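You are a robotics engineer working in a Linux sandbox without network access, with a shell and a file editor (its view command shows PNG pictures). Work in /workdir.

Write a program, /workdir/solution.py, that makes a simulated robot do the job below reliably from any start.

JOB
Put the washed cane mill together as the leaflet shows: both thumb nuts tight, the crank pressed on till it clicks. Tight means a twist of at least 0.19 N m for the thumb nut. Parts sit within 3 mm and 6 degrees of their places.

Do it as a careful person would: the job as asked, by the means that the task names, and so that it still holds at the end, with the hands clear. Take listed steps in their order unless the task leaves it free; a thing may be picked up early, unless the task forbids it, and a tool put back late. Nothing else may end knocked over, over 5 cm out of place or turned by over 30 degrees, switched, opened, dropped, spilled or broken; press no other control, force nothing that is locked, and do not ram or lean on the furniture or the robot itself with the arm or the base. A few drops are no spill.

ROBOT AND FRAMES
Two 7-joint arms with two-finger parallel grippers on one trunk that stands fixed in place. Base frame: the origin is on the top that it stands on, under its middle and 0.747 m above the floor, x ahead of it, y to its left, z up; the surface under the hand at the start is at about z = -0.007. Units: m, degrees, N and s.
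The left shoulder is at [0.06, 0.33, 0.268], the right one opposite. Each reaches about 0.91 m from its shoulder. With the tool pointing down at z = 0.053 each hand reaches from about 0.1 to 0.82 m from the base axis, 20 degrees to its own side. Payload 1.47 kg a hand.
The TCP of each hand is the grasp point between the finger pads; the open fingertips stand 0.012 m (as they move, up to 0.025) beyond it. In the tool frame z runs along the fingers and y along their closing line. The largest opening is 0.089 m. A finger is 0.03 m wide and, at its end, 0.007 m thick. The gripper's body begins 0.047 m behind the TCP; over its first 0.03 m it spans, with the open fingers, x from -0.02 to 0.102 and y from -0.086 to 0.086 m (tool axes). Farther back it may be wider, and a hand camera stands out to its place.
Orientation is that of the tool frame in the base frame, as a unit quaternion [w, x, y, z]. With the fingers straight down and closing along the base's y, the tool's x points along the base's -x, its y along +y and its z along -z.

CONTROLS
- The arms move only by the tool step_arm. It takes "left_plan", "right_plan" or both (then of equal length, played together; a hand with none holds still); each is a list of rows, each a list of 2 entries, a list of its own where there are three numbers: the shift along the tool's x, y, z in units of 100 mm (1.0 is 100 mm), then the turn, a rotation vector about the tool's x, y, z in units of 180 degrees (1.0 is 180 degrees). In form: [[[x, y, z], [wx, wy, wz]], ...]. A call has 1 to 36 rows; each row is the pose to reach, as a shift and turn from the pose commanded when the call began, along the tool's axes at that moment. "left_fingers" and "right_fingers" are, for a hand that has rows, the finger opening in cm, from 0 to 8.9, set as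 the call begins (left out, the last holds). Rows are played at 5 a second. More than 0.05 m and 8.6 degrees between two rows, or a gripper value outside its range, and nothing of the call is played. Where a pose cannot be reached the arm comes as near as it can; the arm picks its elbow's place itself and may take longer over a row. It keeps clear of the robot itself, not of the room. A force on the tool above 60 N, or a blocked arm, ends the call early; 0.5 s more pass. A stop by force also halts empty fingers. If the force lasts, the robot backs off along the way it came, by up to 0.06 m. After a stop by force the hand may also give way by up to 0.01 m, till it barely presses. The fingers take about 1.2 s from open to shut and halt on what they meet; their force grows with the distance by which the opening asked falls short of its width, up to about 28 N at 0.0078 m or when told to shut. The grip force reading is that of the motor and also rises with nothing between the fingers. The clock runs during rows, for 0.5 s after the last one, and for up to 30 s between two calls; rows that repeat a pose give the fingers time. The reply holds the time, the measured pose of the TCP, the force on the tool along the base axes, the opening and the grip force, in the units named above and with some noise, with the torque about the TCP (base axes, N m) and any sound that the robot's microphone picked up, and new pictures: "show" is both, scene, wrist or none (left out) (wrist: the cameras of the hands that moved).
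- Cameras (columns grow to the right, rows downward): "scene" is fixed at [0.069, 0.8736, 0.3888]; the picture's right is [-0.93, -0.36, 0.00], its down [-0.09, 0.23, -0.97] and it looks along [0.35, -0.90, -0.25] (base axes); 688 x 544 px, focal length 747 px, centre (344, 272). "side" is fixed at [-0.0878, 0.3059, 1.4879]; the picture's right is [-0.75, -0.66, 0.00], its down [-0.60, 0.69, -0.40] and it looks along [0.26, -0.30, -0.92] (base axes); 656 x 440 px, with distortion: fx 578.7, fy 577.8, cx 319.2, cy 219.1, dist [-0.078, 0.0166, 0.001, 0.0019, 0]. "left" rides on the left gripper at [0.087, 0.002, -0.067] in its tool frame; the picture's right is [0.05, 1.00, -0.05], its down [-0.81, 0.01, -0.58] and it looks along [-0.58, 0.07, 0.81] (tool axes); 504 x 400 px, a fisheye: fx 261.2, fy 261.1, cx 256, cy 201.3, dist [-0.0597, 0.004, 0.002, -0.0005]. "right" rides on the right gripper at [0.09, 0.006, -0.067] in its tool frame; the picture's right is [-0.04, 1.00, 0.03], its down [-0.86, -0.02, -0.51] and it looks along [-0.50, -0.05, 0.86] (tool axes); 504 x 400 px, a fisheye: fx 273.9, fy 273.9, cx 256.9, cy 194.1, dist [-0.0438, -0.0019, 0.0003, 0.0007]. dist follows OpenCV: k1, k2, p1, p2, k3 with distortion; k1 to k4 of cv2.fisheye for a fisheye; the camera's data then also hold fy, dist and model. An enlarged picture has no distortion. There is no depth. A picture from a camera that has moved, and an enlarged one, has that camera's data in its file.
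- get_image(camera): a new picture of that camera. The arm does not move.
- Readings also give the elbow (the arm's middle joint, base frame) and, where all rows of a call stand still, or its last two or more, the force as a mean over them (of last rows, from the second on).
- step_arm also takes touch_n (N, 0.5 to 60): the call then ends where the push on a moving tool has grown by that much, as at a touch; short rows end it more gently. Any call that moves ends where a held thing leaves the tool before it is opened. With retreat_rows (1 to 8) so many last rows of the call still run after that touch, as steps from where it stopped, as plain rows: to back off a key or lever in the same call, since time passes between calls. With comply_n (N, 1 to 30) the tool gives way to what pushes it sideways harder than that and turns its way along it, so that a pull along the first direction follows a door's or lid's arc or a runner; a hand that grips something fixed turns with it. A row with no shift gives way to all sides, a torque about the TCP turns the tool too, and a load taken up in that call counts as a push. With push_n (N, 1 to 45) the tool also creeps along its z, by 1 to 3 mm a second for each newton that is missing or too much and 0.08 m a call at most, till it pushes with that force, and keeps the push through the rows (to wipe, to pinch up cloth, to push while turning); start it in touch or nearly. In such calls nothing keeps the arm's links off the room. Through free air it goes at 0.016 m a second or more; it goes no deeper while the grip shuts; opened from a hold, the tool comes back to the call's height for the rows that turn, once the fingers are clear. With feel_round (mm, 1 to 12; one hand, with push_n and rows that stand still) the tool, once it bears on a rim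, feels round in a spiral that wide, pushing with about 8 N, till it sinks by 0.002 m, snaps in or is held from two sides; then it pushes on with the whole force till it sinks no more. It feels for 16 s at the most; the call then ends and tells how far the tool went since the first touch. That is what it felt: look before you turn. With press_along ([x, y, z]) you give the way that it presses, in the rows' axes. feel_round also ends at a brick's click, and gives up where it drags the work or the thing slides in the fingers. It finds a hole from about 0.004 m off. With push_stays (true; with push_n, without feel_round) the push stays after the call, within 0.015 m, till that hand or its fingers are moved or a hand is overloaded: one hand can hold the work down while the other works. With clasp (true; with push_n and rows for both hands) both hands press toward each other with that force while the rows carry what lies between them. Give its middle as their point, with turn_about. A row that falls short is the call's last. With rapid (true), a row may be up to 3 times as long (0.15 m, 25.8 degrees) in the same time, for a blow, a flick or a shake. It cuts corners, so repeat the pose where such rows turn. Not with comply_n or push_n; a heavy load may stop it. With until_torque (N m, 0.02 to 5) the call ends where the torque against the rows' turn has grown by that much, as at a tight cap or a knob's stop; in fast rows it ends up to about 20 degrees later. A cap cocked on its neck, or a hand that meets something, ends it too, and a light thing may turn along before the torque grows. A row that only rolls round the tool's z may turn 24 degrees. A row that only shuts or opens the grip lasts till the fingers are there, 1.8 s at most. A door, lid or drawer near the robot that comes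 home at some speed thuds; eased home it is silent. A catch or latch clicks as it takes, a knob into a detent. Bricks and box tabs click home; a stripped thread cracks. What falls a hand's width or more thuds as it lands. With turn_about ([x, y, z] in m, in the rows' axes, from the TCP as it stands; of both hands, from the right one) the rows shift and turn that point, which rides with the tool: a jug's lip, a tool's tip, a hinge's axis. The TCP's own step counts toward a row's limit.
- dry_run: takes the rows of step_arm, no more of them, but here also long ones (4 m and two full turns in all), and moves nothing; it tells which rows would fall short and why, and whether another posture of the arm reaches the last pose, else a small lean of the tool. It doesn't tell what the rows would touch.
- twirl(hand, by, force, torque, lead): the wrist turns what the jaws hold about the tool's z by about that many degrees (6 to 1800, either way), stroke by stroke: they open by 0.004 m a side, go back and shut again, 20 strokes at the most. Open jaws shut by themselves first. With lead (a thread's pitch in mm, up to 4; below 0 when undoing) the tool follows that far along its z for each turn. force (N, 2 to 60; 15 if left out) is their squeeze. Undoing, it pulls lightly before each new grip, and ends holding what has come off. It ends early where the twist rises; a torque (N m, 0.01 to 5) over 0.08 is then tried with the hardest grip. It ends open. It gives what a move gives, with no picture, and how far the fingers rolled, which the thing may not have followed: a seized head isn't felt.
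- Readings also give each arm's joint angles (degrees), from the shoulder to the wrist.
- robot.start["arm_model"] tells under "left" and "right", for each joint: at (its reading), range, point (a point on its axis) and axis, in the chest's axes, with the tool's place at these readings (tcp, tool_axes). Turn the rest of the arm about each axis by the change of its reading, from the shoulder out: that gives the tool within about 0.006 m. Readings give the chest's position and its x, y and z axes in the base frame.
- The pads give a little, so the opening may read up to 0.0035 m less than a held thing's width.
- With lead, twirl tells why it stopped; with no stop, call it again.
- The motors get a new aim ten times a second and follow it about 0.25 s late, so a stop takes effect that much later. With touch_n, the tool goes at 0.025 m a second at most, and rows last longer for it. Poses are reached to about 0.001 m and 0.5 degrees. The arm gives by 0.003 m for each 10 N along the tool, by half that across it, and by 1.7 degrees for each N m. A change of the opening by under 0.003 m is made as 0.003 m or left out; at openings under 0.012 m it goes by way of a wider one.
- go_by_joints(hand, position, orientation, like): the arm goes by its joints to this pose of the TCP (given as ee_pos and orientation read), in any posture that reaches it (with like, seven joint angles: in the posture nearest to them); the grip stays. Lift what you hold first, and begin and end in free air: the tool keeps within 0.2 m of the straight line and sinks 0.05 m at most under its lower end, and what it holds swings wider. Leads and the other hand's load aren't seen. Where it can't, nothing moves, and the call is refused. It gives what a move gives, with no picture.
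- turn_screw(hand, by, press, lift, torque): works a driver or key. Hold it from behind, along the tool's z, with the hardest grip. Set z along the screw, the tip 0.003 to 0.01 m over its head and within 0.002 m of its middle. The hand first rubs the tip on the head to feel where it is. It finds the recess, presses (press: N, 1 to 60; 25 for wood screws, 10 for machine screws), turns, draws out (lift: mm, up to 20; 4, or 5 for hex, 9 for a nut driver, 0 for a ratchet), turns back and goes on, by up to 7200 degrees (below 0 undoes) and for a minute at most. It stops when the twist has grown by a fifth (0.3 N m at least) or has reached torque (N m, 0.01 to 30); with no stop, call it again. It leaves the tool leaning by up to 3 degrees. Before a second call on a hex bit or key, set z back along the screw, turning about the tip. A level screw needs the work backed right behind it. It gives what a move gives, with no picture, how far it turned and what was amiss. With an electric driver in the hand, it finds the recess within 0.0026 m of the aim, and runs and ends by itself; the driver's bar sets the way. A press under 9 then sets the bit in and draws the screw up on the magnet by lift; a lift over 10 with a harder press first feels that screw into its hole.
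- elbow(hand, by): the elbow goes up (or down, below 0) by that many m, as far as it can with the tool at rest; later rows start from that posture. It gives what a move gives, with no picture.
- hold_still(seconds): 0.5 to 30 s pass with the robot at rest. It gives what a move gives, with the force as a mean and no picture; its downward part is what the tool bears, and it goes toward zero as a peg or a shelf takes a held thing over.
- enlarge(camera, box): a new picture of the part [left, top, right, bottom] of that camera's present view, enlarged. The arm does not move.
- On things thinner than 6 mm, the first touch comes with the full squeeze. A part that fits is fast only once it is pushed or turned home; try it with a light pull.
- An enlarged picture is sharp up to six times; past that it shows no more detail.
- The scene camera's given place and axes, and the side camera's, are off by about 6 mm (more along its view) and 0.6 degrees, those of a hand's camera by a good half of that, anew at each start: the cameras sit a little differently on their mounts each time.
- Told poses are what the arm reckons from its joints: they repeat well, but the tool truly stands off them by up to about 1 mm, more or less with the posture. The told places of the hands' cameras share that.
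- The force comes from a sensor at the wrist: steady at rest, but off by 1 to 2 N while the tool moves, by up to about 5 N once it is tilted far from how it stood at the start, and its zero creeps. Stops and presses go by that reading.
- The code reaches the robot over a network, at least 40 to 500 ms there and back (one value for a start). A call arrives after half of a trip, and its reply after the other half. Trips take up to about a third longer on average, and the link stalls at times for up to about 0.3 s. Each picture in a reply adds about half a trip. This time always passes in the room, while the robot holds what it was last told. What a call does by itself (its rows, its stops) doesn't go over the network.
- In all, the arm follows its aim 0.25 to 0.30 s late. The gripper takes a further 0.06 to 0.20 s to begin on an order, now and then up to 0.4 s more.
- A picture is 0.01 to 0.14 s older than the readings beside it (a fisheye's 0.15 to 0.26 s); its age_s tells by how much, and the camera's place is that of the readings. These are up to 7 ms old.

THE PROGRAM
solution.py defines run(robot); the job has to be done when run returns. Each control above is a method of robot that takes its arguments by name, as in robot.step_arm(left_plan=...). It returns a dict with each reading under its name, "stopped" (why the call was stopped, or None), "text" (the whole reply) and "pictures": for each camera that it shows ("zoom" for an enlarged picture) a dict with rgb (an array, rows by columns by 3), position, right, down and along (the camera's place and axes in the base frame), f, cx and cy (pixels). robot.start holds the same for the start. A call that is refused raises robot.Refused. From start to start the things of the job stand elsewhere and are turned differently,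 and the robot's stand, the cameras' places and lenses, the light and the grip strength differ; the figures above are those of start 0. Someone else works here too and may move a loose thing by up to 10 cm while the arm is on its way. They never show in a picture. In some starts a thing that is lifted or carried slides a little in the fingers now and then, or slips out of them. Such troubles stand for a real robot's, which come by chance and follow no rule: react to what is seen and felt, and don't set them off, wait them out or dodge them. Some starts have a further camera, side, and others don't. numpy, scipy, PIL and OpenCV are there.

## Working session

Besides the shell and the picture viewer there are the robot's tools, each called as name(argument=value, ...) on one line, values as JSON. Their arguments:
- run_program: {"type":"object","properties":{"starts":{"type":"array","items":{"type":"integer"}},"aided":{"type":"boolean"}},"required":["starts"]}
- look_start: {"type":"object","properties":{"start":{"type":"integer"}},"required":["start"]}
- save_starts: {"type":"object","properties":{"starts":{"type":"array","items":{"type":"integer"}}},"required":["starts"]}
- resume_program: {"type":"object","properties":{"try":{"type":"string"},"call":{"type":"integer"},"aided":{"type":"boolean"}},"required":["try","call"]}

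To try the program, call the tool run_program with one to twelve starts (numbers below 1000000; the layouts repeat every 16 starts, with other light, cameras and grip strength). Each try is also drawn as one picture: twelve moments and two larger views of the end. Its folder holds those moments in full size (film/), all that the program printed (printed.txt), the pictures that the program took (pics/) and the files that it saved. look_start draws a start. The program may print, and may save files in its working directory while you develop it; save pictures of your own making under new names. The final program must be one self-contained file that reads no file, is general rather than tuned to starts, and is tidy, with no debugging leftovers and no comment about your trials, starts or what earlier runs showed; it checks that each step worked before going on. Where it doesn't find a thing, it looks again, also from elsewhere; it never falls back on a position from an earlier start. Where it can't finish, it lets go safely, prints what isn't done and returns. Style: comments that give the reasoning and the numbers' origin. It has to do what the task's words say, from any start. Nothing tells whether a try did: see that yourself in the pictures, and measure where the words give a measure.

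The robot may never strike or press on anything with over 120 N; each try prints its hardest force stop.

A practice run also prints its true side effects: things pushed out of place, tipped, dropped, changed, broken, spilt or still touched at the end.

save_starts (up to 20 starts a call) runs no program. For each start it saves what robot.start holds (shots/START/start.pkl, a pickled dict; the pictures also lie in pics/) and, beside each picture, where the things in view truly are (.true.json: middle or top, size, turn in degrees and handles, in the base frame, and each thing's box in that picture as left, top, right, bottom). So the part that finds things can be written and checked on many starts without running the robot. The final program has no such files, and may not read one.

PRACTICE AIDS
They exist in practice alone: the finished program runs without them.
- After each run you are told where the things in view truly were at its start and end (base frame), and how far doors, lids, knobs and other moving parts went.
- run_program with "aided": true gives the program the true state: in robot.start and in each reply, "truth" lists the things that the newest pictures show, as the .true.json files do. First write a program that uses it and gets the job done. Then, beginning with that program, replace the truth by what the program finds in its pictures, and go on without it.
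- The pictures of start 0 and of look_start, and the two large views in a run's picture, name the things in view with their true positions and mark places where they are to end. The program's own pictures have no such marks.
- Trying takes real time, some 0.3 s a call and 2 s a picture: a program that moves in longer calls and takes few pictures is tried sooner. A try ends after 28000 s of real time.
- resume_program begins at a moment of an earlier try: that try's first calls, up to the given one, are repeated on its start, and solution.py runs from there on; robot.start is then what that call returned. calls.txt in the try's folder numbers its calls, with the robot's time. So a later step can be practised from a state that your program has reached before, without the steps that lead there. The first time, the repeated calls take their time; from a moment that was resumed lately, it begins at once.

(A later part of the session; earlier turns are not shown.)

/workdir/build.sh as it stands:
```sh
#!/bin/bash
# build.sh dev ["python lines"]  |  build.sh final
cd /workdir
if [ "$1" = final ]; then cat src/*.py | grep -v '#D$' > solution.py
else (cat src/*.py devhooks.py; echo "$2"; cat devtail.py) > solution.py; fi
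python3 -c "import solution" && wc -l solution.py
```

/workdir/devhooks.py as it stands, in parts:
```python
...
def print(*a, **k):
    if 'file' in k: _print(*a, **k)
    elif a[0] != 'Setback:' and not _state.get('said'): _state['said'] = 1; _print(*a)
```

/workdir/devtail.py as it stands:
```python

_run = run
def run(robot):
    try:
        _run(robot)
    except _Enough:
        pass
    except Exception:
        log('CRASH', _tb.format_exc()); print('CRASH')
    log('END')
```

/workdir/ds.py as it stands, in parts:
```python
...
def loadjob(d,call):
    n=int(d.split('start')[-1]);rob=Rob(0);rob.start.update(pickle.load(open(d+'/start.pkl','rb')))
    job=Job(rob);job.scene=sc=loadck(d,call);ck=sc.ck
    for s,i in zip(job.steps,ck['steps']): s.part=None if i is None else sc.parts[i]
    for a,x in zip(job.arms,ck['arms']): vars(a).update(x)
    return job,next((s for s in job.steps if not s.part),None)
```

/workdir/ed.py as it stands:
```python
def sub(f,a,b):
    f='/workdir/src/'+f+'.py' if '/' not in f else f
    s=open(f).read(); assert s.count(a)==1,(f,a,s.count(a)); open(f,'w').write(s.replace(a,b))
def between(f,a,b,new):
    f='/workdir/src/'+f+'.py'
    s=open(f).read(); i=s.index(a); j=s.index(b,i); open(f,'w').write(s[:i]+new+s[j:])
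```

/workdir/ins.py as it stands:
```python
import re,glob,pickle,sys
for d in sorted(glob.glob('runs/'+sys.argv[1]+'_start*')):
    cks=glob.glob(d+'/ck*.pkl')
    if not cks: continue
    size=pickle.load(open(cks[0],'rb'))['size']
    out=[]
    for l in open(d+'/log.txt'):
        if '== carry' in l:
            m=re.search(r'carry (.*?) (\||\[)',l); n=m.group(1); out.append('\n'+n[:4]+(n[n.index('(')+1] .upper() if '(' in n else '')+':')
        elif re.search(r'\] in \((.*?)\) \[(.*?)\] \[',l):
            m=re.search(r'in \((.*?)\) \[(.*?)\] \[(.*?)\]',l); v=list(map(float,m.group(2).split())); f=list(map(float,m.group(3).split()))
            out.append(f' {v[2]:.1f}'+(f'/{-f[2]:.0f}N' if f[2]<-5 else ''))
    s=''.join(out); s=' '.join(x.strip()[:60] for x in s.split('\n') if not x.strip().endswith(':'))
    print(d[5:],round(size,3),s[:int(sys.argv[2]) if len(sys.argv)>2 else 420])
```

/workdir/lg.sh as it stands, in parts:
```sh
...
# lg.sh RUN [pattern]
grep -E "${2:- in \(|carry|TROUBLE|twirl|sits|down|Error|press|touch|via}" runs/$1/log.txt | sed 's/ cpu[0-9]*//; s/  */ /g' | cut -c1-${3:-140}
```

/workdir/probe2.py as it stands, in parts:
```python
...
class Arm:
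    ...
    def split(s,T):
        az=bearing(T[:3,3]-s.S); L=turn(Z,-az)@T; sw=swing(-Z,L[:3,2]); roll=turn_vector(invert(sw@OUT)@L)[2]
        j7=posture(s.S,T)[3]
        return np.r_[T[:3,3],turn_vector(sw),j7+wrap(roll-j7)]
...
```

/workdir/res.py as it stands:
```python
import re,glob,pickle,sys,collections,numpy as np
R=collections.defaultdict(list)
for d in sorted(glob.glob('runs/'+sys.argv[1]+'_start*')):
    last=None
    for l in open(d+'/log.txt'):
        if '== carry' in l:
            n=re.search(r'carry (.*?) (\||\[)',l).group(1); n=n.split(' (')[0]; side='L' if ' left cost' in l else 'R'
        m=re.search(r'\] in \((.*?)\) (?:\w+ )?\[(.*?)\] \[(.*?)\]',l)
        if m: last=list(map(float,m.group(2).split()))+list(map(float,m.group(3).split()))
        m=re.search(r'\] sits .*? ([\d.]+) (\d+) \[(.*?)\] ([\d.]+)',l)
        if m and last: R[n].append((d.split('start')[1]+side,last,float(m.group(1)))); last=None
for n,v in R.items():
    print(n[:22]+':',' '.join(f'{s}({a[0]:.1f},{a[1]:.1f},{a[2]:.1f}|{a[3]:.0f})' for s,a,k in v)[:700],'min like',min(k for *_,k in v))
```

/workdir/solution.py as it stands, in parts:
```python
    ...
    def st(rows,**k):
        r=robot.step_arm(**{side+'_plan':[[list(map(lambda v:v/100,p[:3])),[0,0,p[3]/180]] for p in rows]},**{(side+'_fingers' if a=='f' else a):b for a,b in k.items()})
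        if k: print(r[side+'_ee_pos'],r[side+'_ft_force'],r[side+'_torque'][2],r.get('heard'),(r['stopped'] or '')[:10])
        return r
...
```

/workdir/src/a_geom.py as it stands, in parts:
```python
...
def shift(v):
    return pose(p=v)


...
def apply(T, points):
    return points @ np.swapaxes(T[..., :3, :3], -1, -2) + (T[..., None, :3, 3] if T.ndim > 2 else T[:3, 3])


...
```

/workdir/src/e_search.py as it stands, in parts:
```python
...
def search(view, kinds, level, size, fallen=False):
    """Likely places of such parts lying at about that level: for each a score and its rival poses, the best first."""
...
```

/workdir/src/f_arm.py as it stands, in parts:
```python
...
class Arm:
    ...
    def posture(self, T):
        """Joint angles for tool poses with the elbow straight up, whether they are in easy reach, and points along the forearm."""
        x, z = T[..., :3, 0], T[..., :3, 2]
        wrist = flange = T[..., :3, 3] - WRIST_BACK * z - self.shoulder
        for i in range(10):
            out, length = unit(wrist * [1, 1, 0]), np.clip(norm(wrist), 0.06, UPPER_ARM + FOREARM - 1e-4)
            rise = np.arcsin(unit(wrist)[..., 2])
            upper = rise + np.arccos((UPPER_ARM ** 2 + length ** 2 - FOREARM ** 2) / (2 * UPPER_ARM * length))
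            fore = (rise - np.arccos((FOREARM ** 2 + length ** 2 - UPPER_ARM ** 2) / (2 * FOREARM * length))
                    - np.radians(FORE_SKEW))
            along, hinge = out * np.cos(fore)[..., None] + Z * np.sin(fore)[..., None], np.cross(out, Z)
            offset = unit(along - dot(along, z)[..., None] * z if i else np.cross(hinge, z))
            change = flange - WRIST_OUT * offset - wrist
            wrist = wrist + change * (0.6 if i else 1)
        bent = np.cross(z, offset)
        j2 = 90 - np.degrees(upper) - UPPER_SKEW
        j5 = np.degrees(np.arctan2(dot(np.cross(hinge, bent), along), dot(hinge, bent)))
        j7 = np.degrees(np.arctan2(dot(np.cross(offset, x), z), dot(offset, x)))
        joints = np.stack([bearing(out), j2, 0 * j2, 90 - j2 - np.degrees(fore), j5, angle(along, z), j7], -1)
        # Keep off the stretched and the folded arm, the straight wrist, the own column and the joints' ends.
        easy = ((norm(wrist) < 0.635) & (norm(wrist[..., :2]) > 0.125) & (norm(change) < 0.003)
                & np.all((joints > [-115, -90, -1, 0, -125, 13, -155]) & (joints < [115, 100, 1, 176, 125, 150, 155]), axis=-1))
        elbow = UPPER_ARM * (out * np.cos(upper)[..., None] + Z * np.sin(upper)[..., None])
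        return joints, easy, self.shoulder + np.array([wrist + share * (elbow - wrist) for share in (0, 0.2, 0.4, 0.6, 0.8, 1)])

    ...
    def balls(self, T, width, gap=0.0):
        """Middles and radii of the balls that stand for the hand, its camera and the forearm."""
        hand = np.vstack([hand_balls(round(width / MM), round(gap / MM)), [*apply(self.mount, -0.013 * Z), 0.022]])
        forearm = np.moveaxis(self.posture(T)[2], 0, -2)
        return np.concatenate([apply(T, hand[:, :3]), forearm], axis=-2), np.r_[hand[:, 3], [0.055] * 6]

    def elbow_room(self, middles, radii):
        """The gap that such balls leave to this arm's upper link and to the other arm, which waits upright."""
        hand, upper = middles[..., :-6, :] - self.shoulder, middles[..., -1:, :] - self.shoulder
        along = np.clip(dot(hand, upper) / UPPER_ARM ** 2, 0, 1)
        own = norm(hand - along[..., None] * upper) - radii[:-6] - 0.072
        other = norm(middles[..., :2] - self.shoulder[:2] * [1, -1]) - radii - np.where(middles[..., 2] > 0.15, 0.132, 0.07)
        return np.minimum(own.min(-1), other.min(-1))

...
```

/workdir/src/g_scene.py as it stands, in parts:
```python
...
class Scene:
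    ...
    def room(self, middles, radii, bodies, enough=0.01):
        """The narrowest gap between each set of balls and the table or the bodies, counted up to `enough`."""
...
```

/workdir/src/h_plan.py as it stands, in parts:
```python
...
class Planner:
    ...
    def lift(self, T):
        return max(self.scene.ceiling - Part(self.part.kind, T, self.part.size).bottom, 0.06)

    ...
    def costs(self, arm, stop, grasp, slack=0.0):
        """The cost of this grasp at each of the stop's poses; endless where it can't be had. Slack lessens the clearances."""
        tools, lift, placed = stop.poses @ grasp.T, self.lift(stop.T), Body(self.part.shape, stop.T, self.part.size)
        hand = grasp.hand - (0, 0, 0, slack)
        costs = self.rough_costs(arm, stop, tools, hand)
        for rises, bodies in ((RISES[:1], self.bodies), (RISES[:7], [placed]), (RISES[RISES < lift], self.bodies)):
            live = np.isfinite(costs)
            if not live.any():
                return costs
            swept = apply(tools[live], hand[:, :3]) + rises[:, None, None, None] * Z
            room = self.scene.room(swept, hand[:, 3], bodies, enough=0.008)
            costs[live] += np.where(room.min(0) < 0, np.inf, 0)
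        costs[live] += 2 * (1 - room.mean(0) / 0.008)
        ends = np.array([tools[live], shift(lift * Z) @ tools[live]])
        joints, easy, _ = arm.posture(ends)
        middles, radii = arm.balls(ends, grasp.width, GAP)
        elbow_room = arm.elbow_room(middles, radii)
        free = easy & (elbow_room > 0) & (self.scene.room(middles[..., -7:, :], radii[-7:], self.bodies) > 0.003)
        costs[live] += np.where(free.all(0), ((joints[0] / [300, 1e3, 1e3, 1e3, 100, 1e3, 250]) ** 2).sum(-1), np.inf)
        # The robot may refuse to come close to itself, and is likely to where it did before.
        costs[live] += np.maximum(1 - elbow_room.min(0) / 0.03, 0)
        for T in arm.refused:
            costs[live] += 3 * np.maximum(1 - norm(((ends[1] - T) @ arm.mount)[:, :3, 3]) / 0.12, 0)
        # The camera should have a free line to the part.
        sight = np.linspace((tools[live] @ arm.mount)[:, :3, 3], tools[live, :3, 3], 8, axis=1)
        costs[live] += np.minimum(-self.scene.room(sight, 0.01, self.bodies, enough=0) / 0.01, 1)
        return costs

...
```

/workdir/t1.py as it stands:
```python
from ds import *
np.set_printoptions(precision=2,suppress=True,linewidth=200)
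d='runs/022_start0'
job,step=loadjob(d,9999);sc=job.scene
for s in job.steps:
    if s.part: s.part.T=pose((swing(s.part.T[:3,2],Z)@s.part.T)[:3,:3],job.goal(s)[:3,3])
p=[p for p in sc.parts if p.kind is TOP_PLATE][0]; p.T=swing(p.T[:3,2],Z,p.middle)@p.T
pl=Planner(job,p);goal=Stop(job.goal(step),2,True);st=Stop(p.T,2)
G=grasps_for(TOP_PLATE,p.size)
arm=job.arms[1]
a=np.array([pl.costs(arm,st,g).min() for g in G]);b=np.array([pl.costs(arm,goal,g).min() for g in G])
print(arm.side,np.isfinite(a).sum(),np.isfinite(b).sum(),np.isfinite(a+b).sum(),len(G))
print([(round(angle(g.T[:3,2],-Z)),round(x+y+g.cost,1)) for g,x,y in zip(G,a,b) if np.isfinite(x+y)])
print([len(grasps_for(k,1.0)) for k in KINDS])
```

```bash
cd /workdir && export OPENBLAS_NUM_THREADS=1; cat >> t1.py <<'EOF'
seen=set()
for g,x,y in zip(G,a,b):
    k=round(np.degrees(np.arctan2(g.T[0,2],-g.T[2,2])))
    if abs(k) in (15,30) and np.isfinite(y) and k not in seen:
        seen.add(k)
        tools=st.poses@g.T;ends=np.array([tools,shift(pl.lift(p.T)*Z)@tools]);j,e,_=arm.posture(ends);m,r=arm.balls(ends,g.width,GAP)
        print(k,e.ravel(),arm.elbow_room(m,r).ravel()*1000,'\n',j.reshape(-1,7)[:2].round(),sc.room(apply(tools,g.hand[:,:3]),g.hand[:,3],pl.bodies)*1000)
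print(arm.model['range'])
EOF
python3 t1.py | tail -14; cat runs/0*/replies.txt | grep -o "[a-z]*_joint angles: \[[^]]*\]" | awk -F'[][,]' '{print $5}' | sort -n | tail -3
```

```text
[326, 634, 497, 2014, 948, 322, 2968, 456, 317, 2566]
30 [ True False  True False] [130.45  24.1   71.9   14.15] 
 [[-56. -11.  -0. 166.  21.  52.  17.]
 [ -0. -49.  -0. 193. -44.  46. -56.]] [8.14 8.13]
15 [False False  True False] [96.6  20.92 56.12 26.87] 
 [[-47. -27.  -0. 178.  16.  41.  31.]
 [-21. -59.  -0. 195. -22.  42. -94.]] [9.64 9.63]
-15 [False False False  True] [20.92 96.6  26.87 56.12] 
 [[ -21.  -59.   -0.  195.  -22.   42.   86.]
 [ -47.  -27.   -0.  178.   16.   41. -149.]] [9.63 9.64]
-30 [False False False  True] [ 24.1  106.99  14.15  71.9 ] 
 [[  -0.  -49.   -0.  193.  -44.   46.  124.]
 [ -56.  -11.   -0.  166.   21.   52. -163.]] [8.13 8.14]
[[-175.0, 175.0], [-116.0, 118.0], [-175.0, 175.0], [-3.0, 181.0], [-175.0, 175.0], [-95.0, 178.0], [-175.0, 175.0]]
 174.7
 175.5
 175.5
```

```bash
cd /workdir && export OPENBLAS_NUM_THREADS=1; python3 - <<'EOF'
from ed import *
sub('f_arm','[115, 100, 1, 176, 125, 150, 155]','[115, 100, 1, 178.5, 125, 150, 155]')
sub('h_plan','''np.maximum(1 - elbow_room.min(0) / 0.03, 0)''','''np.maximum(1 - elbow_room.min(0) / 0.03, 0) + np.maximum(joints[0, :, 3] - 172, 0) / 7''')
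EOF
./build.sh dev
```

```text
1928 solution.py
```

run_program(starts=[0,5,6,9,10,27,12,13,14,15], aided=true)

```text
start 0: the program ran to its end; ended at 2355 s after 1672 calls; force stops 0; side effects: none; picture: runs/026_start0/film.png
truly, at the start (base frame, m): short-axle roller middle [0.48, -0.138, 0.051], turned -14.0 degrees; long-axle roller middle [0.346, 0.36, 0.063], turned -150.0 degrees; short-axle roller middle [0.139, -0.002, 0.051], turned -66.0 degrees; flanged bush middle [0.22, -0.025, 0.003], turned -8.0 degrees; flanged bush middle [0.244, -0.084, 0.003], turned -116.0 degrees; flanged bush middle [0.543, -0.065, 0.003], turned 47.0 degrees; flanged bush middle [0.424, -0.05, 0.003], turned -96.0 degrees; flanged bush middle [0.48, 0.319, 0.003], turned 169.0 degrees; flanged bush middle [0.585, 0.104, 0.003], turned 61.0 degrees; mill top plate middle [0.201, -0.431, 0.014], turned -91.0 degrees; feed plate middle [0.333, -0.521, 0.035], turned -94.0 degrees; juice chute middle [0.407, -0.664, 0.002], turned -176.0 degrees; tasting cup middle [0.444, -0.415, 0.008], turned -5.0 degrees; juice strainer middle [0.276, -0.66, 0.002], turned -48.0 degrees; thumb nut middle [0.351, -0.389, 0.006], turned -127.0 degrees; thumb nut middle [0.429, -0.552, 0.001], turned -20.0 degrees
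truly, at the end (base frame, m): short-axle roller middle [0.339, -0.083, 0.092], turned -3.0 degrees; long-axle roller middle [0.329, -0.138, 0.104], turned 151.0 degrees; short-axle roller middle [0.322, -0.193, 0.092], turned -105.0 degrees; flanged bush middle [0.34, -0.082, 0.137], turned -38.0 degrees; flanged bush middle [0.322, -0.193, 0.137], turned 115.0 degrees; flanged bush middle [0.33, -0.138, 0.04], turned 36.0 degrees; flanged bush middle [0.34, -0.083, 0.04], turned -60.0 degrees; flanged bush middle [0.33, -0.138, 0.137], turned 138.0 degrees; flanged bush middle [0.322, -0.193, 0.04], turned 14.0 degrees; mill top plate middle [0.331, -0.138, 0.133], turned 80.0 degrees; feed plate middle [0.291, -0.103, 0.064], turned -99.0 degrees; juice chute middle [0.253, -0.185, 0.039], turned -99.0 degrees; tasting cup middle [0.217, -0.178, 0.012], turned 172.0 degrees; juice strainer middle [0.217, -0.179, 0.027], turned 107.0 degrees; thumb nut middle [0.313, -0.246, 0.147], turned -9.0 degrees; thumb nut middle [0.348, -0.03, 0.147], turned -164.0 degrees
Not done: crank clicked onto the long axle

start 5: the program ran to its end; ended at 3661 s after 2174 calls; force stops 0; side effects: none; picture: runs/026_start5/film.png
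truly, at the start (base frame, m): short-axle roller middle [0.487, -0.039, 0.049], turned 24.0 degrees; long-axle roller middle [0.111, 0.202, 0.062], turned 25.0 degrees; short-axle roller middle [0.461, 0.068, 0.049], turned 90.0 degrees; flanged bush middle [0.578, 0.008, 0.0], turned 73.0 degrees; flanged bush middle [0.35, 0.18, 0.006], turned -63.0 degrees; flanged bush middle [0.508, 0.291, 0.004], turned 73.0 degrees; flanged bush middle [0.535, 0.365, 0.0], turned -76.0 degrees; flanged bush middle [0.448, 0.368, 0.0], turned -162.0 degrees; flanged bush middle [0.185, 0.008, 0.0], turned 96.0 degrees; mill top plate middle [0.242, -0.338, 0.012], turned -96.0 degrees; feed plate middle [0.361, -0.427, 0.033], turned -100.0 degrees; juice chute middle [0.364, -0.61, 0.0], turned 154.0 degrees; tasting cup middle [0.108, -0.114, 0.006], turned 51.0 degrees; juice strainer middle [0.2, -0.536, 0.0], turned -62.0 degrees; thumb nut middle [0.046, -0.184, -0.002], turned 147.0 degrees; thumb nut middle [0.322, -0.379, 0.004], turned 153.0 degrees
truly, at the end (base frame, m): short-axle roller middle [0.349, -0.003, 0.091], turned 36.0 degrees; long-axle roller middle [0.338, -0.059, 0.103], turned 31.0 degrees; short-axle roller middle [0.233, 0.243, 0.019], turned -133.0 degrees; flanged bush middle [0.349, -0.004, 0.038], turned 95.0 degrees; flanged bush middle [0.318, -0.14, 0.05], turned 0.0 degrees; flanged bush middle [0.508, 0.291, 0.004], turned 73.0 degrees; flanged bush middle [0.338, -0.06, 0.038], turned -115.0 degrees; flanged bush middle [0.44, 0.46, 0.0], turned 150.0 degrees; flanged bush middle [0.187, 0.013, 0.003], turned 141.0 degrees; mill top plate middle [0.342, -0.062, 0.131], turned 163.0 degrees; feed plate middle [0.298, -0.023,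 0.063], turned -100.0 degrees; juice chute middle [0.26, -0.106, 0.036], turned -100.0 degrees; tasting cup middle [0.222, -0.1, 0.01], turned -48.0 degrees; juice strainer middle [0.223, -0.1, 0.026], turned 50.0 degrees; thumb nut middle [0.046, -0.184, -0.002], turned 147.0 degrees; thumb nut middle [0.322, -0.379, 0.004], turned 153.0 degrees
Not done: bush in the top plate (middle)

start 6: the program ran to its end; ended at 1658 s after 881 calls; force stops 0; side effects: none; picture: runs/026_start6/film.png
truly, at the start (base frame, m): short-axle roller middle [0.301, 0.418, 0.06], turned 80.0 degrees; long-axle roller middle [0.293, 0.258, 0.072], turned -170.0 degrees; short-axle roller middle [0.076, 0.104, 0.055], turned 95.0 degrees; flanged bush middle [0.221, 0.252, 0.014], turned 26.0 degrees; flanged bush middle [0.15, 0.105, 0.008], turned -55.0 degrees; flanged bush middle [0.536, 0.346, 0.008], turned -35.0 degrees; flanged bush middle [0.301, 0.534, 0.008], turned 88.0 degrees; flanged bush middle [0.224, 0.108, 0.008], turned 114.0 degrees; flanged bush middle [0.52, 0.152, 0.008], turned 64.0 degrees; mill top plate middle [0.235, -0.268, 0.019], turned -91.0 degrees; feed plate middle [0.384, -0.291, 0.039], turned -87.0 degrees; juice chute middle [0.42, -0.495, 0.007], turned 74.0 degrees; tasting cup middle [0.376, -0.005, 0.014], turned 112.0 degrees; juice strainer middle [0.302, -0.51, 0.007], turned 176.0 degrees; thumb nut middle [0.426, -0.104, 0.006], turned -57.0 degrees; thumb nut middle [0.15, -0.15, 0.006], turned 125.0 degrees
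truly, at the end (base frame, m): short-axle roller middle [0.305, 0.099, 0.094], turned 25.0 degrees; long-axle roller middle [0.303, 0.046, 0.106], turned 162.0 degrees; short-axle roller middle [0.301, -0.008, 0.094], turned 102.0 degrees; flanged bush middle [0.301, -0.007, 0.138], turned 130.0 degrees; flanged bush middle [0.303, 0.045, 0.138], turned -56.0 degrees; flanged bush middle [0.303, 0.046, 0.044], turned -61.0 degrees; flanged bush middle [0.301, -0.008, 0.044], turned -27.0 degrees; flanged bush middle [0.305, 0.1, 0.138], turned 39.0 degrees; flanged bush middle [0.305, 0.099, 0.044], turned 68.0 degrees; mill top plate middle [0.303, 0.046, 0.134], turned -92.0 degrees; feed plate middle [0.26, 0.075, 0.067], turned -92.0 degrees; juice chute middle [0.234, -0.008, 0.042], turned -92.0 degrees; tasting cup middle [0.199, -0.006, 0.017], turned 5.0 degrees; juice strainer middle [0.199, -0.006, 0.032], turned -6.0 degrees; thumb nut middle [0.307, 0.151, 0.147], turned -4.0 degrees; thumb nut middle [0.298, -0.06, 0.147], turned -79.0 degrees

start 9: the program ran to its end; ended at 1818 s after 919 calls; force stops 0; side effects: cm crank is still touched; picture: runs/026_start9/film.png
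truly, at the start (base frame, m): short-axle roller middle [0.274, 0.461, 0.032], turned 82.0 degrees; long-axle roller middle [0.514, 0.17, 0.068], turned 180.0 degrees; short-axle roller middle [0.296, 0.278, 0.056], turned -93.0 degrees; flanged bush middle [0.203, 0.192, 0.009], turned 8.0 degrees; flanged bush middle [0.115, 0.448, 0.009], turned -73.0 degrees; flanged bush middle [0.218, 0.129, 0.009], turned -96.0 degrees; flanged bush middle [0.231, 0.538, 0.009], turned 170.0 degrees; flanged bush middle [0.366, 0.614, 0.009], turned 173.0 degrees; flanged bush middle [0.194, 0.259, 0.009], turned -7.0 degrees; mill top plate middle [0.251, -0.187, 0.02], turned -93.0 degrees; feed plate middle [0.39, -0.238, 0.04], turned -77.0 degrees; juice chute middle [0.453, -0.25, 0.011], turned -45.0 degrees; tasting cup middle [0.342, -0.426, 0.015], turned 84.0 degrees; juice strainer middle [0.34, -0.138, 0.014], turned 45.0 degrees; thumb nut middle [0.466, -0.392, 0.007], turned -70.0 degrees; thumb nut middle [0.423, 0.001, 0.007], turned -143.0 degrees
truly, at the end (base frame, m): short-axle roller middle [0.33, 0.062, 0.096], turned 23.0 degrees; long-axle roller middle [0.331, 0.115, 0.108], turned 169.0 degrees; short-axle roller middle [0.333, 0.171, 0.096], turned -106.0 degrees; flanged bush middle [0.332, 0.115, 0.14], turned -17.0 degrees; flanged bush middle [0.33, 0.062, 0.14], turned -160.0 degrees; flanged bush middle [0.333, 0.171, 0.045], turned -115.0 degrees; flanged bush middle [0.33, 0.062, 0.045], turned 64.0 degrees; flanged bush middle [0.331, 0.116, 0.045], turned 108.0 degrees; flanged bush middle [0.333, 0.17, 0.14], turned -54.0 degrees; mill top plate middle [0.331, 0.116, 0.136], turned -92.0 degrees; feed plate middle [0.288, 0.144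, 0.069], turned -91.0 degrees; juice chute middle [0.263, 0.061, 0.043], turned -91.0 degrees; tasting cup middle [0.227, 0.062, 0.019], turned -98.0 degrees; juice strainer middle [0.227, 0.062, 0.033], turned 166.0 degrees; thumb nut middle [0.328, 0.01, 0.15], turned -108.0 degrees; thumb nut middle [0.334, 0.223, 0.15], turned 123.0 degrees
Not done: hands clear

start 10: the program ran to its end; ended at 5645 s after 4170 calls; force stops 0; side effects: none; picture: runs/026_start10/film.png
truly, at the start (base frame, m): short-axle roller middle [0.465, 0.324, 0.047], turned -111.0 degrees; long-axle roller middle [0.223, 0.259, 0.065], turned 136.0 degrees; short-axle roller middle [0.101, 0.148, 0.047], turned 81.0 degrees; flanged bush middle [0.381, 0.251, 0.0], turned -45.0 degrees; flanged bush middle [0.129, 0.001, 0.0], turned -26.0 degrees; flanged bush middle [0.129, 0.07, 0.0], turned 102.0 degrees; flanged bush middle [0.405, 0.172, 0.0], turned -117.0 degrees; flanged bush middle [0.492, 0.127, 0.0], turned -33.0 degrees; flanged bush middle [0.184, 0.332, 0.006], turned 98.0 degrees; mill top plate middle [0.335, -0.289, 0.011], turned -75.0 degrees; feed plate middle [0.478, -0.309, 0.031], turned -82.0 degrees; juice chute middle [0.43, -0.482, 0.0], turned -134.0 degrees; tasting cup middle [0.521, -0.203, 0.009], turned -66.0 degrees; juice strainer middle [0.184, -0.12, 0.0], turned 38.0 degrees; thumb nut middle [0.423, -0.049, -0.002], turned 134.0 degrees; thumb nut middle [0.438, 0.066, -0.002], turned 123.0 degrees
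truly, at the end (base frame, m): short-axle roller middle [0.303, 0.073, 0.087], turned -178.0 degrees; long-axle roller middle [0.316, 0.022, 0.099], turned 117.0 degrees; short-axle roller middle [0.33, -0.031, 0.087], turned 82.0 degrees; flanged bush middle [0.33, -0.031, 0.036], turned -96.0 degrees; flanged bush middle [0.46, 0.32, 0.0], turned 56.0 degrees; flanged bush middle [0.316, 0.022, 0.131], turned 121.0 degrees; flanged bush middle [0.302, 0.073, 0.036], turned -104.0 degrees; flanged bush middle [0.316, 0.022, 0.036], turned -30.0 degrees; flanged bush middle [0.184, 0.332, 0.006], turned 98.0 degrees; mill top plate middle [0.316, 0.022, 0.128], turned 105.0 degrees; feed plate middle [0.267, 0.036, 0.06], turned -75.0 degrees; juice chute middle [0.266, -0.051, 0.034], turned -75.0 degrees; tasting cup middle [0.232, -0.062, 0.01], turned 127.0 degrees; juice strainer middle [0.232, -0.061, 0.024], turned -7.0 degrees; thumb nut middle [0.423, -0.049, -0.002], turned 134.0 degrees; thumb nut middle [0.438, 0.066, -0.002], turned 123.0 degrees
Not done: bush in the top plate (left)

start 27: the program ran to its end; ended at 2381 s after 1553 calls; force stops 0; side effects: none; picture: runs/026_start27/film.png
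truly, at the start (base frame, m): short-axle roller middle [0.529, -0.226, 0.058], turned 112.0 degrees; long-axle roller middle [0.366, 0.244, 0.071], turned -142.0 degrees; short-axle roller middle [0.49, 0.146, 0.028], turned -94.0 degrees; flanged bush middle [0.099, 0.076, 0.01], turned -19.0 degrees; flanged bush middle [0.119, -0.238, 0.01], turned 124.0 degrees; flanged bush middle [0.447, -0.088, 0.01], turned -24.0 degrees; flanged bush middle [0.461, 0.031, 0.01], turned -155.0 degrees; flanged bush middle [0.1, 0.003, 0.01], turned 113.0 degrees; flanged bush middle [0.224, -0.042, 0.015], turned -26.0 degrees; mill top plate middle [0.227, -0.506, 0.021], turned -95.0 degrees; feed plate middle [0.357, -0.592, 0.042], turned -94.0 degrees; juice chute middle [0.396, -0.762, 0.009], turned 22.0 degrees; tasting cup middle [0.063, -0.516, 0.015], turned 145.0 degrees; juice strainer middle [0.289, -0.573, 0.015], turned -9.0 degrees; thumb nut middle [0.366, -0.189, 0.009], turned 162.0 degrees; thumb nut middle [0.438, -0.331, 0.008], turned 165.0 degrees
truly, at the end (base frame, m): short-axle roller middle [0.315, -0.161, 0.1], turned 143.0 degrees; long-axle roller middle [0.313, -0.218, 0.116], turned 170.0 degrees; short-axle roller middle [0.311, -0.274, 0.104], turned 68.0 degrees; flanged bush middle [0.099, 0.076, 0.01], turned -19.0 degrees; flanged bush middle [0.119, -0.238, 0.01], turned 124.0 degrees; flanged bush middle [0.312, -0.217, 0.05], turned -18.0 degrees; flanged bush middle [0.315, -0.161, 0.047], turned -146.0 degrees; flanged bush middle [0.1, 0.003, 0.01], turned 113.0 degrees; flanged bush middle [0.308, -0.273, 0.051], turned -21.0 degrees; mill top plate middle [0.227, -0.506, 0.021], turned -95.0 degrees; feed plate middle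 [0.357, -0.592, 0.042], turned -94.0 degrees; juice chute middle [0.396, -0.762, 0.009], turned 22.0 degrees; tasting cup middle [0.063, -0.516, 0.015], turned 145.0 degrees; juice strainer middle [0.289, -0.573, 0.015], turned -9.0 degrees; thumb nut middle [0.366, -0.189, 0.009], turned 162.0 degrees; thumb nut middle [0.438, -0.331, 0.008], turned 165.0 degrees
Not done: short-axle roller in its bush (right)

start 12: the program ran to its end; ended at 1471 s after 1049 calls; force stops 0; side effects: none; picture: runs/026_start12/film.png
truly, at the start (base frame, m): short-axle roller middle [0.273, 0.267, 0.032], turned -102.0 degrees; long-axle roller middle [0.195, 0.05, 0.068], turned 108.0 degrees; short-axle roller middle [0.539, 0.294, 0.056], turned -80.0 degrees; flanged bush middle [0.327, 0.2, 0.014], turned -4.0 degrees; flanged bush middle [0.422, 0.46, 0.009], turned 41.0 degrees; flanged bush middle [0.16, -0.114, 0.009], turned -158.0 degrees; flanged bush middle [0.224, 0.437, 0.009], turned -54.0 degrees; flanged bush middle [0.293, 0.147, 0.009], turned 36.0 degrees; flanged bush middle [0.517, 0.035, 0.009], turned -44.0 degrees; mill top plate middle [0.262, -0.306, 0.02], turned -91.0 degrees; feed plate middle [0.382, -0.356, 0.04], turned -88.0 degrees; juice chute middle [0.46, -0.297, 0.01], turned -51.0 degrees; tasting cup middle [0.144, -0.216, 0.014], turned 97.0 degrees; juice strainer middle [0.423, -0.535, 0.008], turned -65.0 degrees; thumb nut middle [0.391, -0.259, 0.012], turned 142.0 degrees; thumb nut middle [0.496, -0.182, 0.007], turned 53.0 degrees
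truly, at the end (base frame, m): short-axle roller middle [0.331, -0.058, 0.097], turned 162.0 degrees; long-axle roller middle [0.332, -0.003, 0.109], turned 131.0 degrees; short-axle roller middle [0.333, 0.052, 0.097], turned -121.0 degrees; flanged bush middle [0.331, -0.058, 0.045], turned -59.0 degrees; flanged bush middle [0.406, 0.52, 0.011], turned 73.0 degrees; flanged bush middle [0.333, 0.052, 0.045], turned -46.0 degrees; flanged bush middle [0.224, 0.437, 0.009], turned -54.0 degrees; flanged bush middle [0.34, 0.148, 0.009], turned 145.0 degrees; flanged bush middle [0.332, -0.003, 0.045], turned -46.0 degrees; mill top plate middle [0.262, -0.306, 0.02], turned -91.0 degrees; feed plate middle [0.211, 0.087, 0.001], turned -134.0 degrees; juice chute middle [0.46, -0.297, 0.01], turned -51.0 degrees; tasting cup middle [0.144, -0.216, 0.014], turned 97.0 degrees; juice strainer middle [0.423, -0.535, 0.008], turned -65.0 degrees; thumb nut middle [0.391, -0.259, 0.012], turned 142.0 degrees; thumb nut middle [0.496, -0.182, 0.007], turned 53.0 degrees
Not done: feed plate in the wide slot

start 13: the program ran to its end; ended at 1919 s after 1052 calls; force stops 0; side effects: none; picture: runs/026_start13/film.png
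truly, at the start (base frame, m): short-axle roller middle [0.624, 0.317, 0.053], turned 160.0 degrees; long-axle roller middle [0.164, 0.494, 0.064], turned 104.0 degrees; short-axle roller middle [0.361, 0.594, 0.053], turned 118.0 degrees; flanged bush middle [0.097, 0.164, 0.007], turned 55.0 degrees; flanged bush middle [0.271, 0.265, 0.009], turned 126.0 degrees; flanged bush middle [0.469, 0.157, 0.007], turned 52.0 degrees; flanged bush middle [0.329, 0.336, 0.012], turned -93.0 degrees; flanged bush middle [0.57, 0.513, 0.007], turned -10.0 degrees; flanged bush middle [0.242, 0.199, 0.007], turned 130.0 degrees; mill top plate middle [0.259, -0.222, 0.018], turned -115.0 degrees; feed plate middle [0.433, -0.26, 0.037], turned -105.0 degrees; juice chute middle [0.168, -0.175, 0.006], turned -171.0 degrees; tasting cup middle [0.444, -0.419, 0.012], turned -90.0 degrees; juice strainer middle [0.323, -0.364, 0.009], turned -165.0 degrees; thumb nut middle [0.229, -0.004, 0.005], turned -33.0 degrees; thumb nut middle [0.353, -0.075, 0.007], turned 20.0 degrees
truly, at the end (base frame, m): short-axle roller middle [0.373, 0.143, 0.092], turned 133.0 degrees; long-axle roller middle [0.367, 0.091, 0.103], turned 21.0 degrees; short-axle roller middle [0.361, 0.039, 0.092], turned 29.0 degrees; flanged bush middle [0.373, 0.144, 0.135], turned 143.0 degrees; flanged bush middle [0.361, 0.039, 0.135], turned 52.0 degrees; flanged bush middle [0.373, 0.143, 0.042], turned 15.0 degrees; flanged bush middle [0.361, 0.038, 0.042], turned -153.0 degrees; flanged bush middle [0.367, 0.091, 0.042], turned -62.0 degrees; flanged bush middle [0.367, 0.091, 0.135], turned 106.0 degrees; mill top plate middle [0.367, 0.092, 0.131], turned -96.0 degrees; feed plate middle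 [0.327, 0.122, 0.065], turned -97.0 degrees; juice chute middle [0.295, 0.044, 0.04], turned -97.0 degrees; tasting cup middle [0.26, 0.048, 0.016], turned 76.0 degrees; juice strainer middle [0.261, 0.048, 0.03], turned -5.0 degrees; thumb nut middle [0.379, 0.194, 0.144], turned -37.0 degrees; thumb nut middle [0.353, -0.075, 0.007], turned 20.0 degrees
Not done: thumb nut tight on its stud (right)

start 14: the program ran to its end; ended at 2636 s after 2128 calls; force stops 0; side effects: none; picture: runs/026_start14/film.png
truly, at the start (base frame, m): short-axle roller middle [0.562, -0.005, 0.058], turned -143.0 degrees; long-axle roller middle [0.429, 0.414, 0.07], turned -45.0 degrees; short-axle roller middle [0.462, 0.205, 0.058], turned -88.0 degrees; flanged bush middle [0.141, 0.149, 0.009], turned -129.0 degrees; flanged bush middle [0.275, -0.053, 0.009], turned -139.0 degrees; flanged bush middle [0.213, 0.054, 0.009], turned -6.0 degrees; flanged bush middle [0.167, 0.312, 0.011], turned -61.0 degrees; flanged bush middle [0.42, -0.281, 0.015], turned -178.0 degrees; flanged bush middle [0.195, 0.174, 0.009], turned -8.0 degrees; mill top plate middle [0.316, -0.353, 0.021], turned -84.0 degrees; feed plate middle [0.476, -0.395, 0.042], turned -83.0 degrees; juice chute middle [0.416, -0.346, 0.015], turned -46.0 degrees; tasting cup middle [0.131, -0.189, 0.015], turned -70.0 degrees; juice strainer middle [0.417, -0.566, 0.009], turned -11.0 degrees; thumb nut middle [0.23, 0.244, 0.013], turned 76.0 degrees; thumb nut middle [0.453, -0.128, 0.008], turned 42.0 degrees
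truly, at the end (base frame, m): short-axle roller middle [0.354, -0.105, 0.099], turned -124.0 degrees; long-axle roller middle [0.347, -0.051, 0.111], turned -103.0 degrees; short-axle roller middle [0.339, 0.004, 0.099], turned -124.0 degrees; flanged bush middle [0.346, -0.051, 0.142], turned -84.0 degrees; flanged bush middle [0.275, -0.053, 0.009], turned -139.0 degrees; flanged bush middle [0.339, 0.004, 0.046], turned -14.0 degrees; flanged bush middle [0.167, 0.312, 0.011], turned -61.0 degrees; flanged bush middle [0.347, -0.051, 0.046], turned -153.0 degrees; flanged bush middle [0.354, -0.106, 0.046], turned -59.0 degrees; mill top plate middle [0.345, -0.051, 0.138], turned 142.0 degrees; feed plate middle [0.298, -0.029, 0.071], turned -83.0 degrees; juice chute middle [0.286, -0.117, 0.044], turned -83.0 degrees; tasting cup middle [0.25, -0.123, 0.019], turned 63.0 degrees; juice strainer middle [0.25, -0.122, 0.034], turned 88.0 degrees; thumb nut middle [0.23, 0.244, 0.013], turned 76.0 degrees; thumb nut middle [0.453, -0.128, 0.008], turned 42.0 degrees
Not done: bush in the top plate (left)

start 15: the program ran to its end; ended at 704 s after 525 calls; force stops 0; side effects: none; picture: runs/026_start15/film.png
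truly, at the start (base frame, m): short-axle roller middle [0.306, 0.056, 0.057], turned -76.0 degrees; long-axle roller middle [0.091, -0.085, 0.063], turned -136.0 degrees; short-axle roller middle [0.389, -0.145, 0.051], turned -74.0 degrees; flanged bush middle [0.347, 0.279, 0.003], turned -114.0 degrees; flanged bush middle [0.192, -0.152, 0.003], turned 37.0 degrees; flanged bush middle [0.232, -0.093, 0.003], turned -76.0 degrees; flanged bush middle [0.086, 0.066, 0.003], turned 59.0 degrees; flanged bush middle [0.086, 0.0, 0.003], turned -5.0 degrees; flanged bush middle [0.507, -0.166, 0.003], turned 175.0 degrees; mill top plate middle [0.25, -0.494, 0.015], turned -103.0 degrees; feed plate middle [0.387, -0.555, 0.035], turned -83.0 degrees; juice chute middle [0.38, -0.636, 0.013], turned 12.0 degrees; tasting cup middle [0.411, -0.245, 0.009], turned -127.0 degrees; juice strainer middle [0.469, -0.351, 0.002], turned -154.0 degrees; thumb nut middle [0.313, -0.489, 0.007], turned 82.0 degrees; thumb nut middle [0.223, -0.713, 0.001], turned -71.0 degrees
truly, at the end (base frame, m): short-axle roller middle [0.325, -0.262, 0.092], turned -134.0 degrees; long-axle roller middle [0.326, -0.207, 0.104], turned 170.0 degrees; short-axle roller middle [0.326, -0.151, 0.092], turned -82.0 degrees; flanged bush middle [0.326, -0.151, 0.04], turned -115.0 degrees; flanged bush middle [0.192, -0.152, 0.003], turned 37.0 degrees; flanged bush middle [0.324, -0.262, 0.04], turned -63.0 degrees; flanged bush middle [0.086, 0.066, 0.003], turned 59.0 degrees; flanged bush middle [0.086, 0.0, 0.003], turned -5.0 degrees; flanged bush middle [0.325, -0.206, 0.04], turned -162.0 degrees; mill top plate middle [0.25, -0.494, 0.015], turned -103.0 degrees; feed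 plate middle [0.28, -0.178, 0.064], turned -91.0 degrees; juice chute middle [0.38, -0.636, 0.013], turned 12.0 degrees; tasting cup middle [0.218, -0.264, 0.013], turned -29.0 degrees; juice strainer middle [0.469, -0.351, 0.002], turned -154.0 degrees; thumb nut middle [0.313, -0.489, 0.007], turned 82.0 degrees; thumb nut middle [0.223, -0.713, 0.001], turned -71.0 degrees
Not done: strainer on the cup
```

```bash
cd /workdir; for s in 0 5 6 9 10 27 12 13 14 15; do echo "$s: $(grep -E 'TROUBLE|CRASH|REFUSED' runs/026_start$s/log.txt | sed 's/.*TROUBLE //; s/.*REFUSED/REFUSED/; s/the //g' | cut -c1-45 | uniq -c | sed 's/^ *//; s/^1 //' | head -14 | tr '\n' ';')"; done
```

```text
0: chute can't be put there as it is held;bush slipped out of fingers;2 arm fell short of its aim;crank slipped out of fingers;5 no crank is to be seen;
5: bush slipped out of fingers;3 bush won't go in;bush can't be put there as it is held;2 bush won't go in;bush slipped out of fingers;3 bush won't go in;
6: 5 REFUSED go_by_joints was refused: it found no;arm finds no way there;bush slipped out of fingers;
9: 11 arm fell short of its aim;
10: thumb nut isn't where it was seen;19 bush won't go in;
27: long-axle roller sits askew;short-axle roller isn't where it was seen;short-axle roller can't be put there as it is;short-axle roller won't go in;short-axle roller fell out;REFUSED go_by_joints was refused: it found no;5 no short-axle roller is to be seen;
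12: 2 bush won't go in;bush slipped out of fingers;there is less room round bush than it seemed;bush slipped out of fingers;feed plate looks different from near by;2 feed plate won't go in;feed plate slipped out of fingers;6 fingers can't get at feed plate;
13: top plate slipped out of fingers;4 bush isn't where it was seen;10 fingers can't get at thumb nut;
14: 8 bush won't go in;10 arm fell short of its aim;
15: bush slipped out of fingers;long-axle roller slipped out of fingers;10 fingers met something on way to strainer;
```

```bash
cd /workdir && cat > ins.py <<'EOF'
import re,glob,pickle,sys
for d in sorted(glob.glob('runs/'+sys.argv[1]+('' if '_' in sys.argv[1] else '_start*'))):
    out=[]
    for l in open(d+'/log.txt'):
        if '== carry' in l:
            m=re.search(r' c(\d+).*carry (.*?) \|',l); n=m.group(2); out.append('\n'+('ub' if 'in the top' in n else n[:2])+(n[n.index('(')+1].upper() if '(' in n else '')+(f'@{m.group(1)}' if len(sys.argv)>3 else '')+':')
        elif '] try' in l: out.append('|')
        elif '] twist' in l: out.append('t')
        elif m:=re.search(r'\] in \((.*?)\) \[(.*?)\] \[(.*?)\]',l):
            v=list(map(float,m.group(2).split())); out.append(f'{v[2]:.0f},')
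    L=[x for x in ''.join(out).split('\n') if x and not x.endswith(':')]
    if len(sys.argv)>2: print(d[9:],' '.join(x[:int(sys.argv[2])] for x in L))
    else: print(d[9:],' '.join(x.split(':')[0]+str(x.count('|'))+('t' if 't' in x.split('|')[-1] else '') for x in L))
EOF
python3 ins.py 026
```

```text
start0 buM1 buL1 buR1t loM1 shL1 shR1 fe1 cu1 st1 ch1 to1 ubM1 ubL1 ubR1 thL1 thR1 cr1
start10 buM1 buL1 buR11t buR11t buR11t buR11t buR11t buR11t buR11t buR11t buR11t buR1t loM1 shL1 shR1 fe2 cu1 st1 ch1 to1 ubM1 ubL11t ubL11t ubL11t ubL11t ubL11t ubL11t ubL11t ubL11t ubL11t ubL11t
start12 buM1 buL11t buL11t buL1t buR1t loM1 shL1 shR1 fe11 fe11
start13 buM1 buL3 buR1t loM1 shL1 shR1 fe3 cu1 st1 ch8 to1 ubM1 ubL1 ubR1 thL1
start14 buM11t buM11t buM11t buM11t buM11t buM11t buM11t buM11t buM6t buL1 buR1 loM1 shL1 shR1 fe1 cu1 st1 ch1 to1 ubM3t
start15 buM2t buL1 buR1 loM1 shL1 shR1 fe1 cu1
start27 buM1 buL1 buR1 loM2 loM1 shL1 shR11 shR11
start5 buM1t buL1t buR1 loM1 shL1 shR1 fe1 cu1 st1 ch1 to1 ubM11t ubM11t ubM11t ubM4t ubM11t ubM11t ubM11t ubM11t ubM11t
start6 buM1 buL1t buR1t loM1 shL1 shR1 fe3 cu1 st1 ch8 to1 ubM1 ubL1 ubR1 thL1 thR1 cr1
start9 buM3t buL3t buR2 loM1 shL1 shR1 fe1 cu1 st1 ch1 to1 ubM4t ubL1 ubR1 thL1 thR1 cr1
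```

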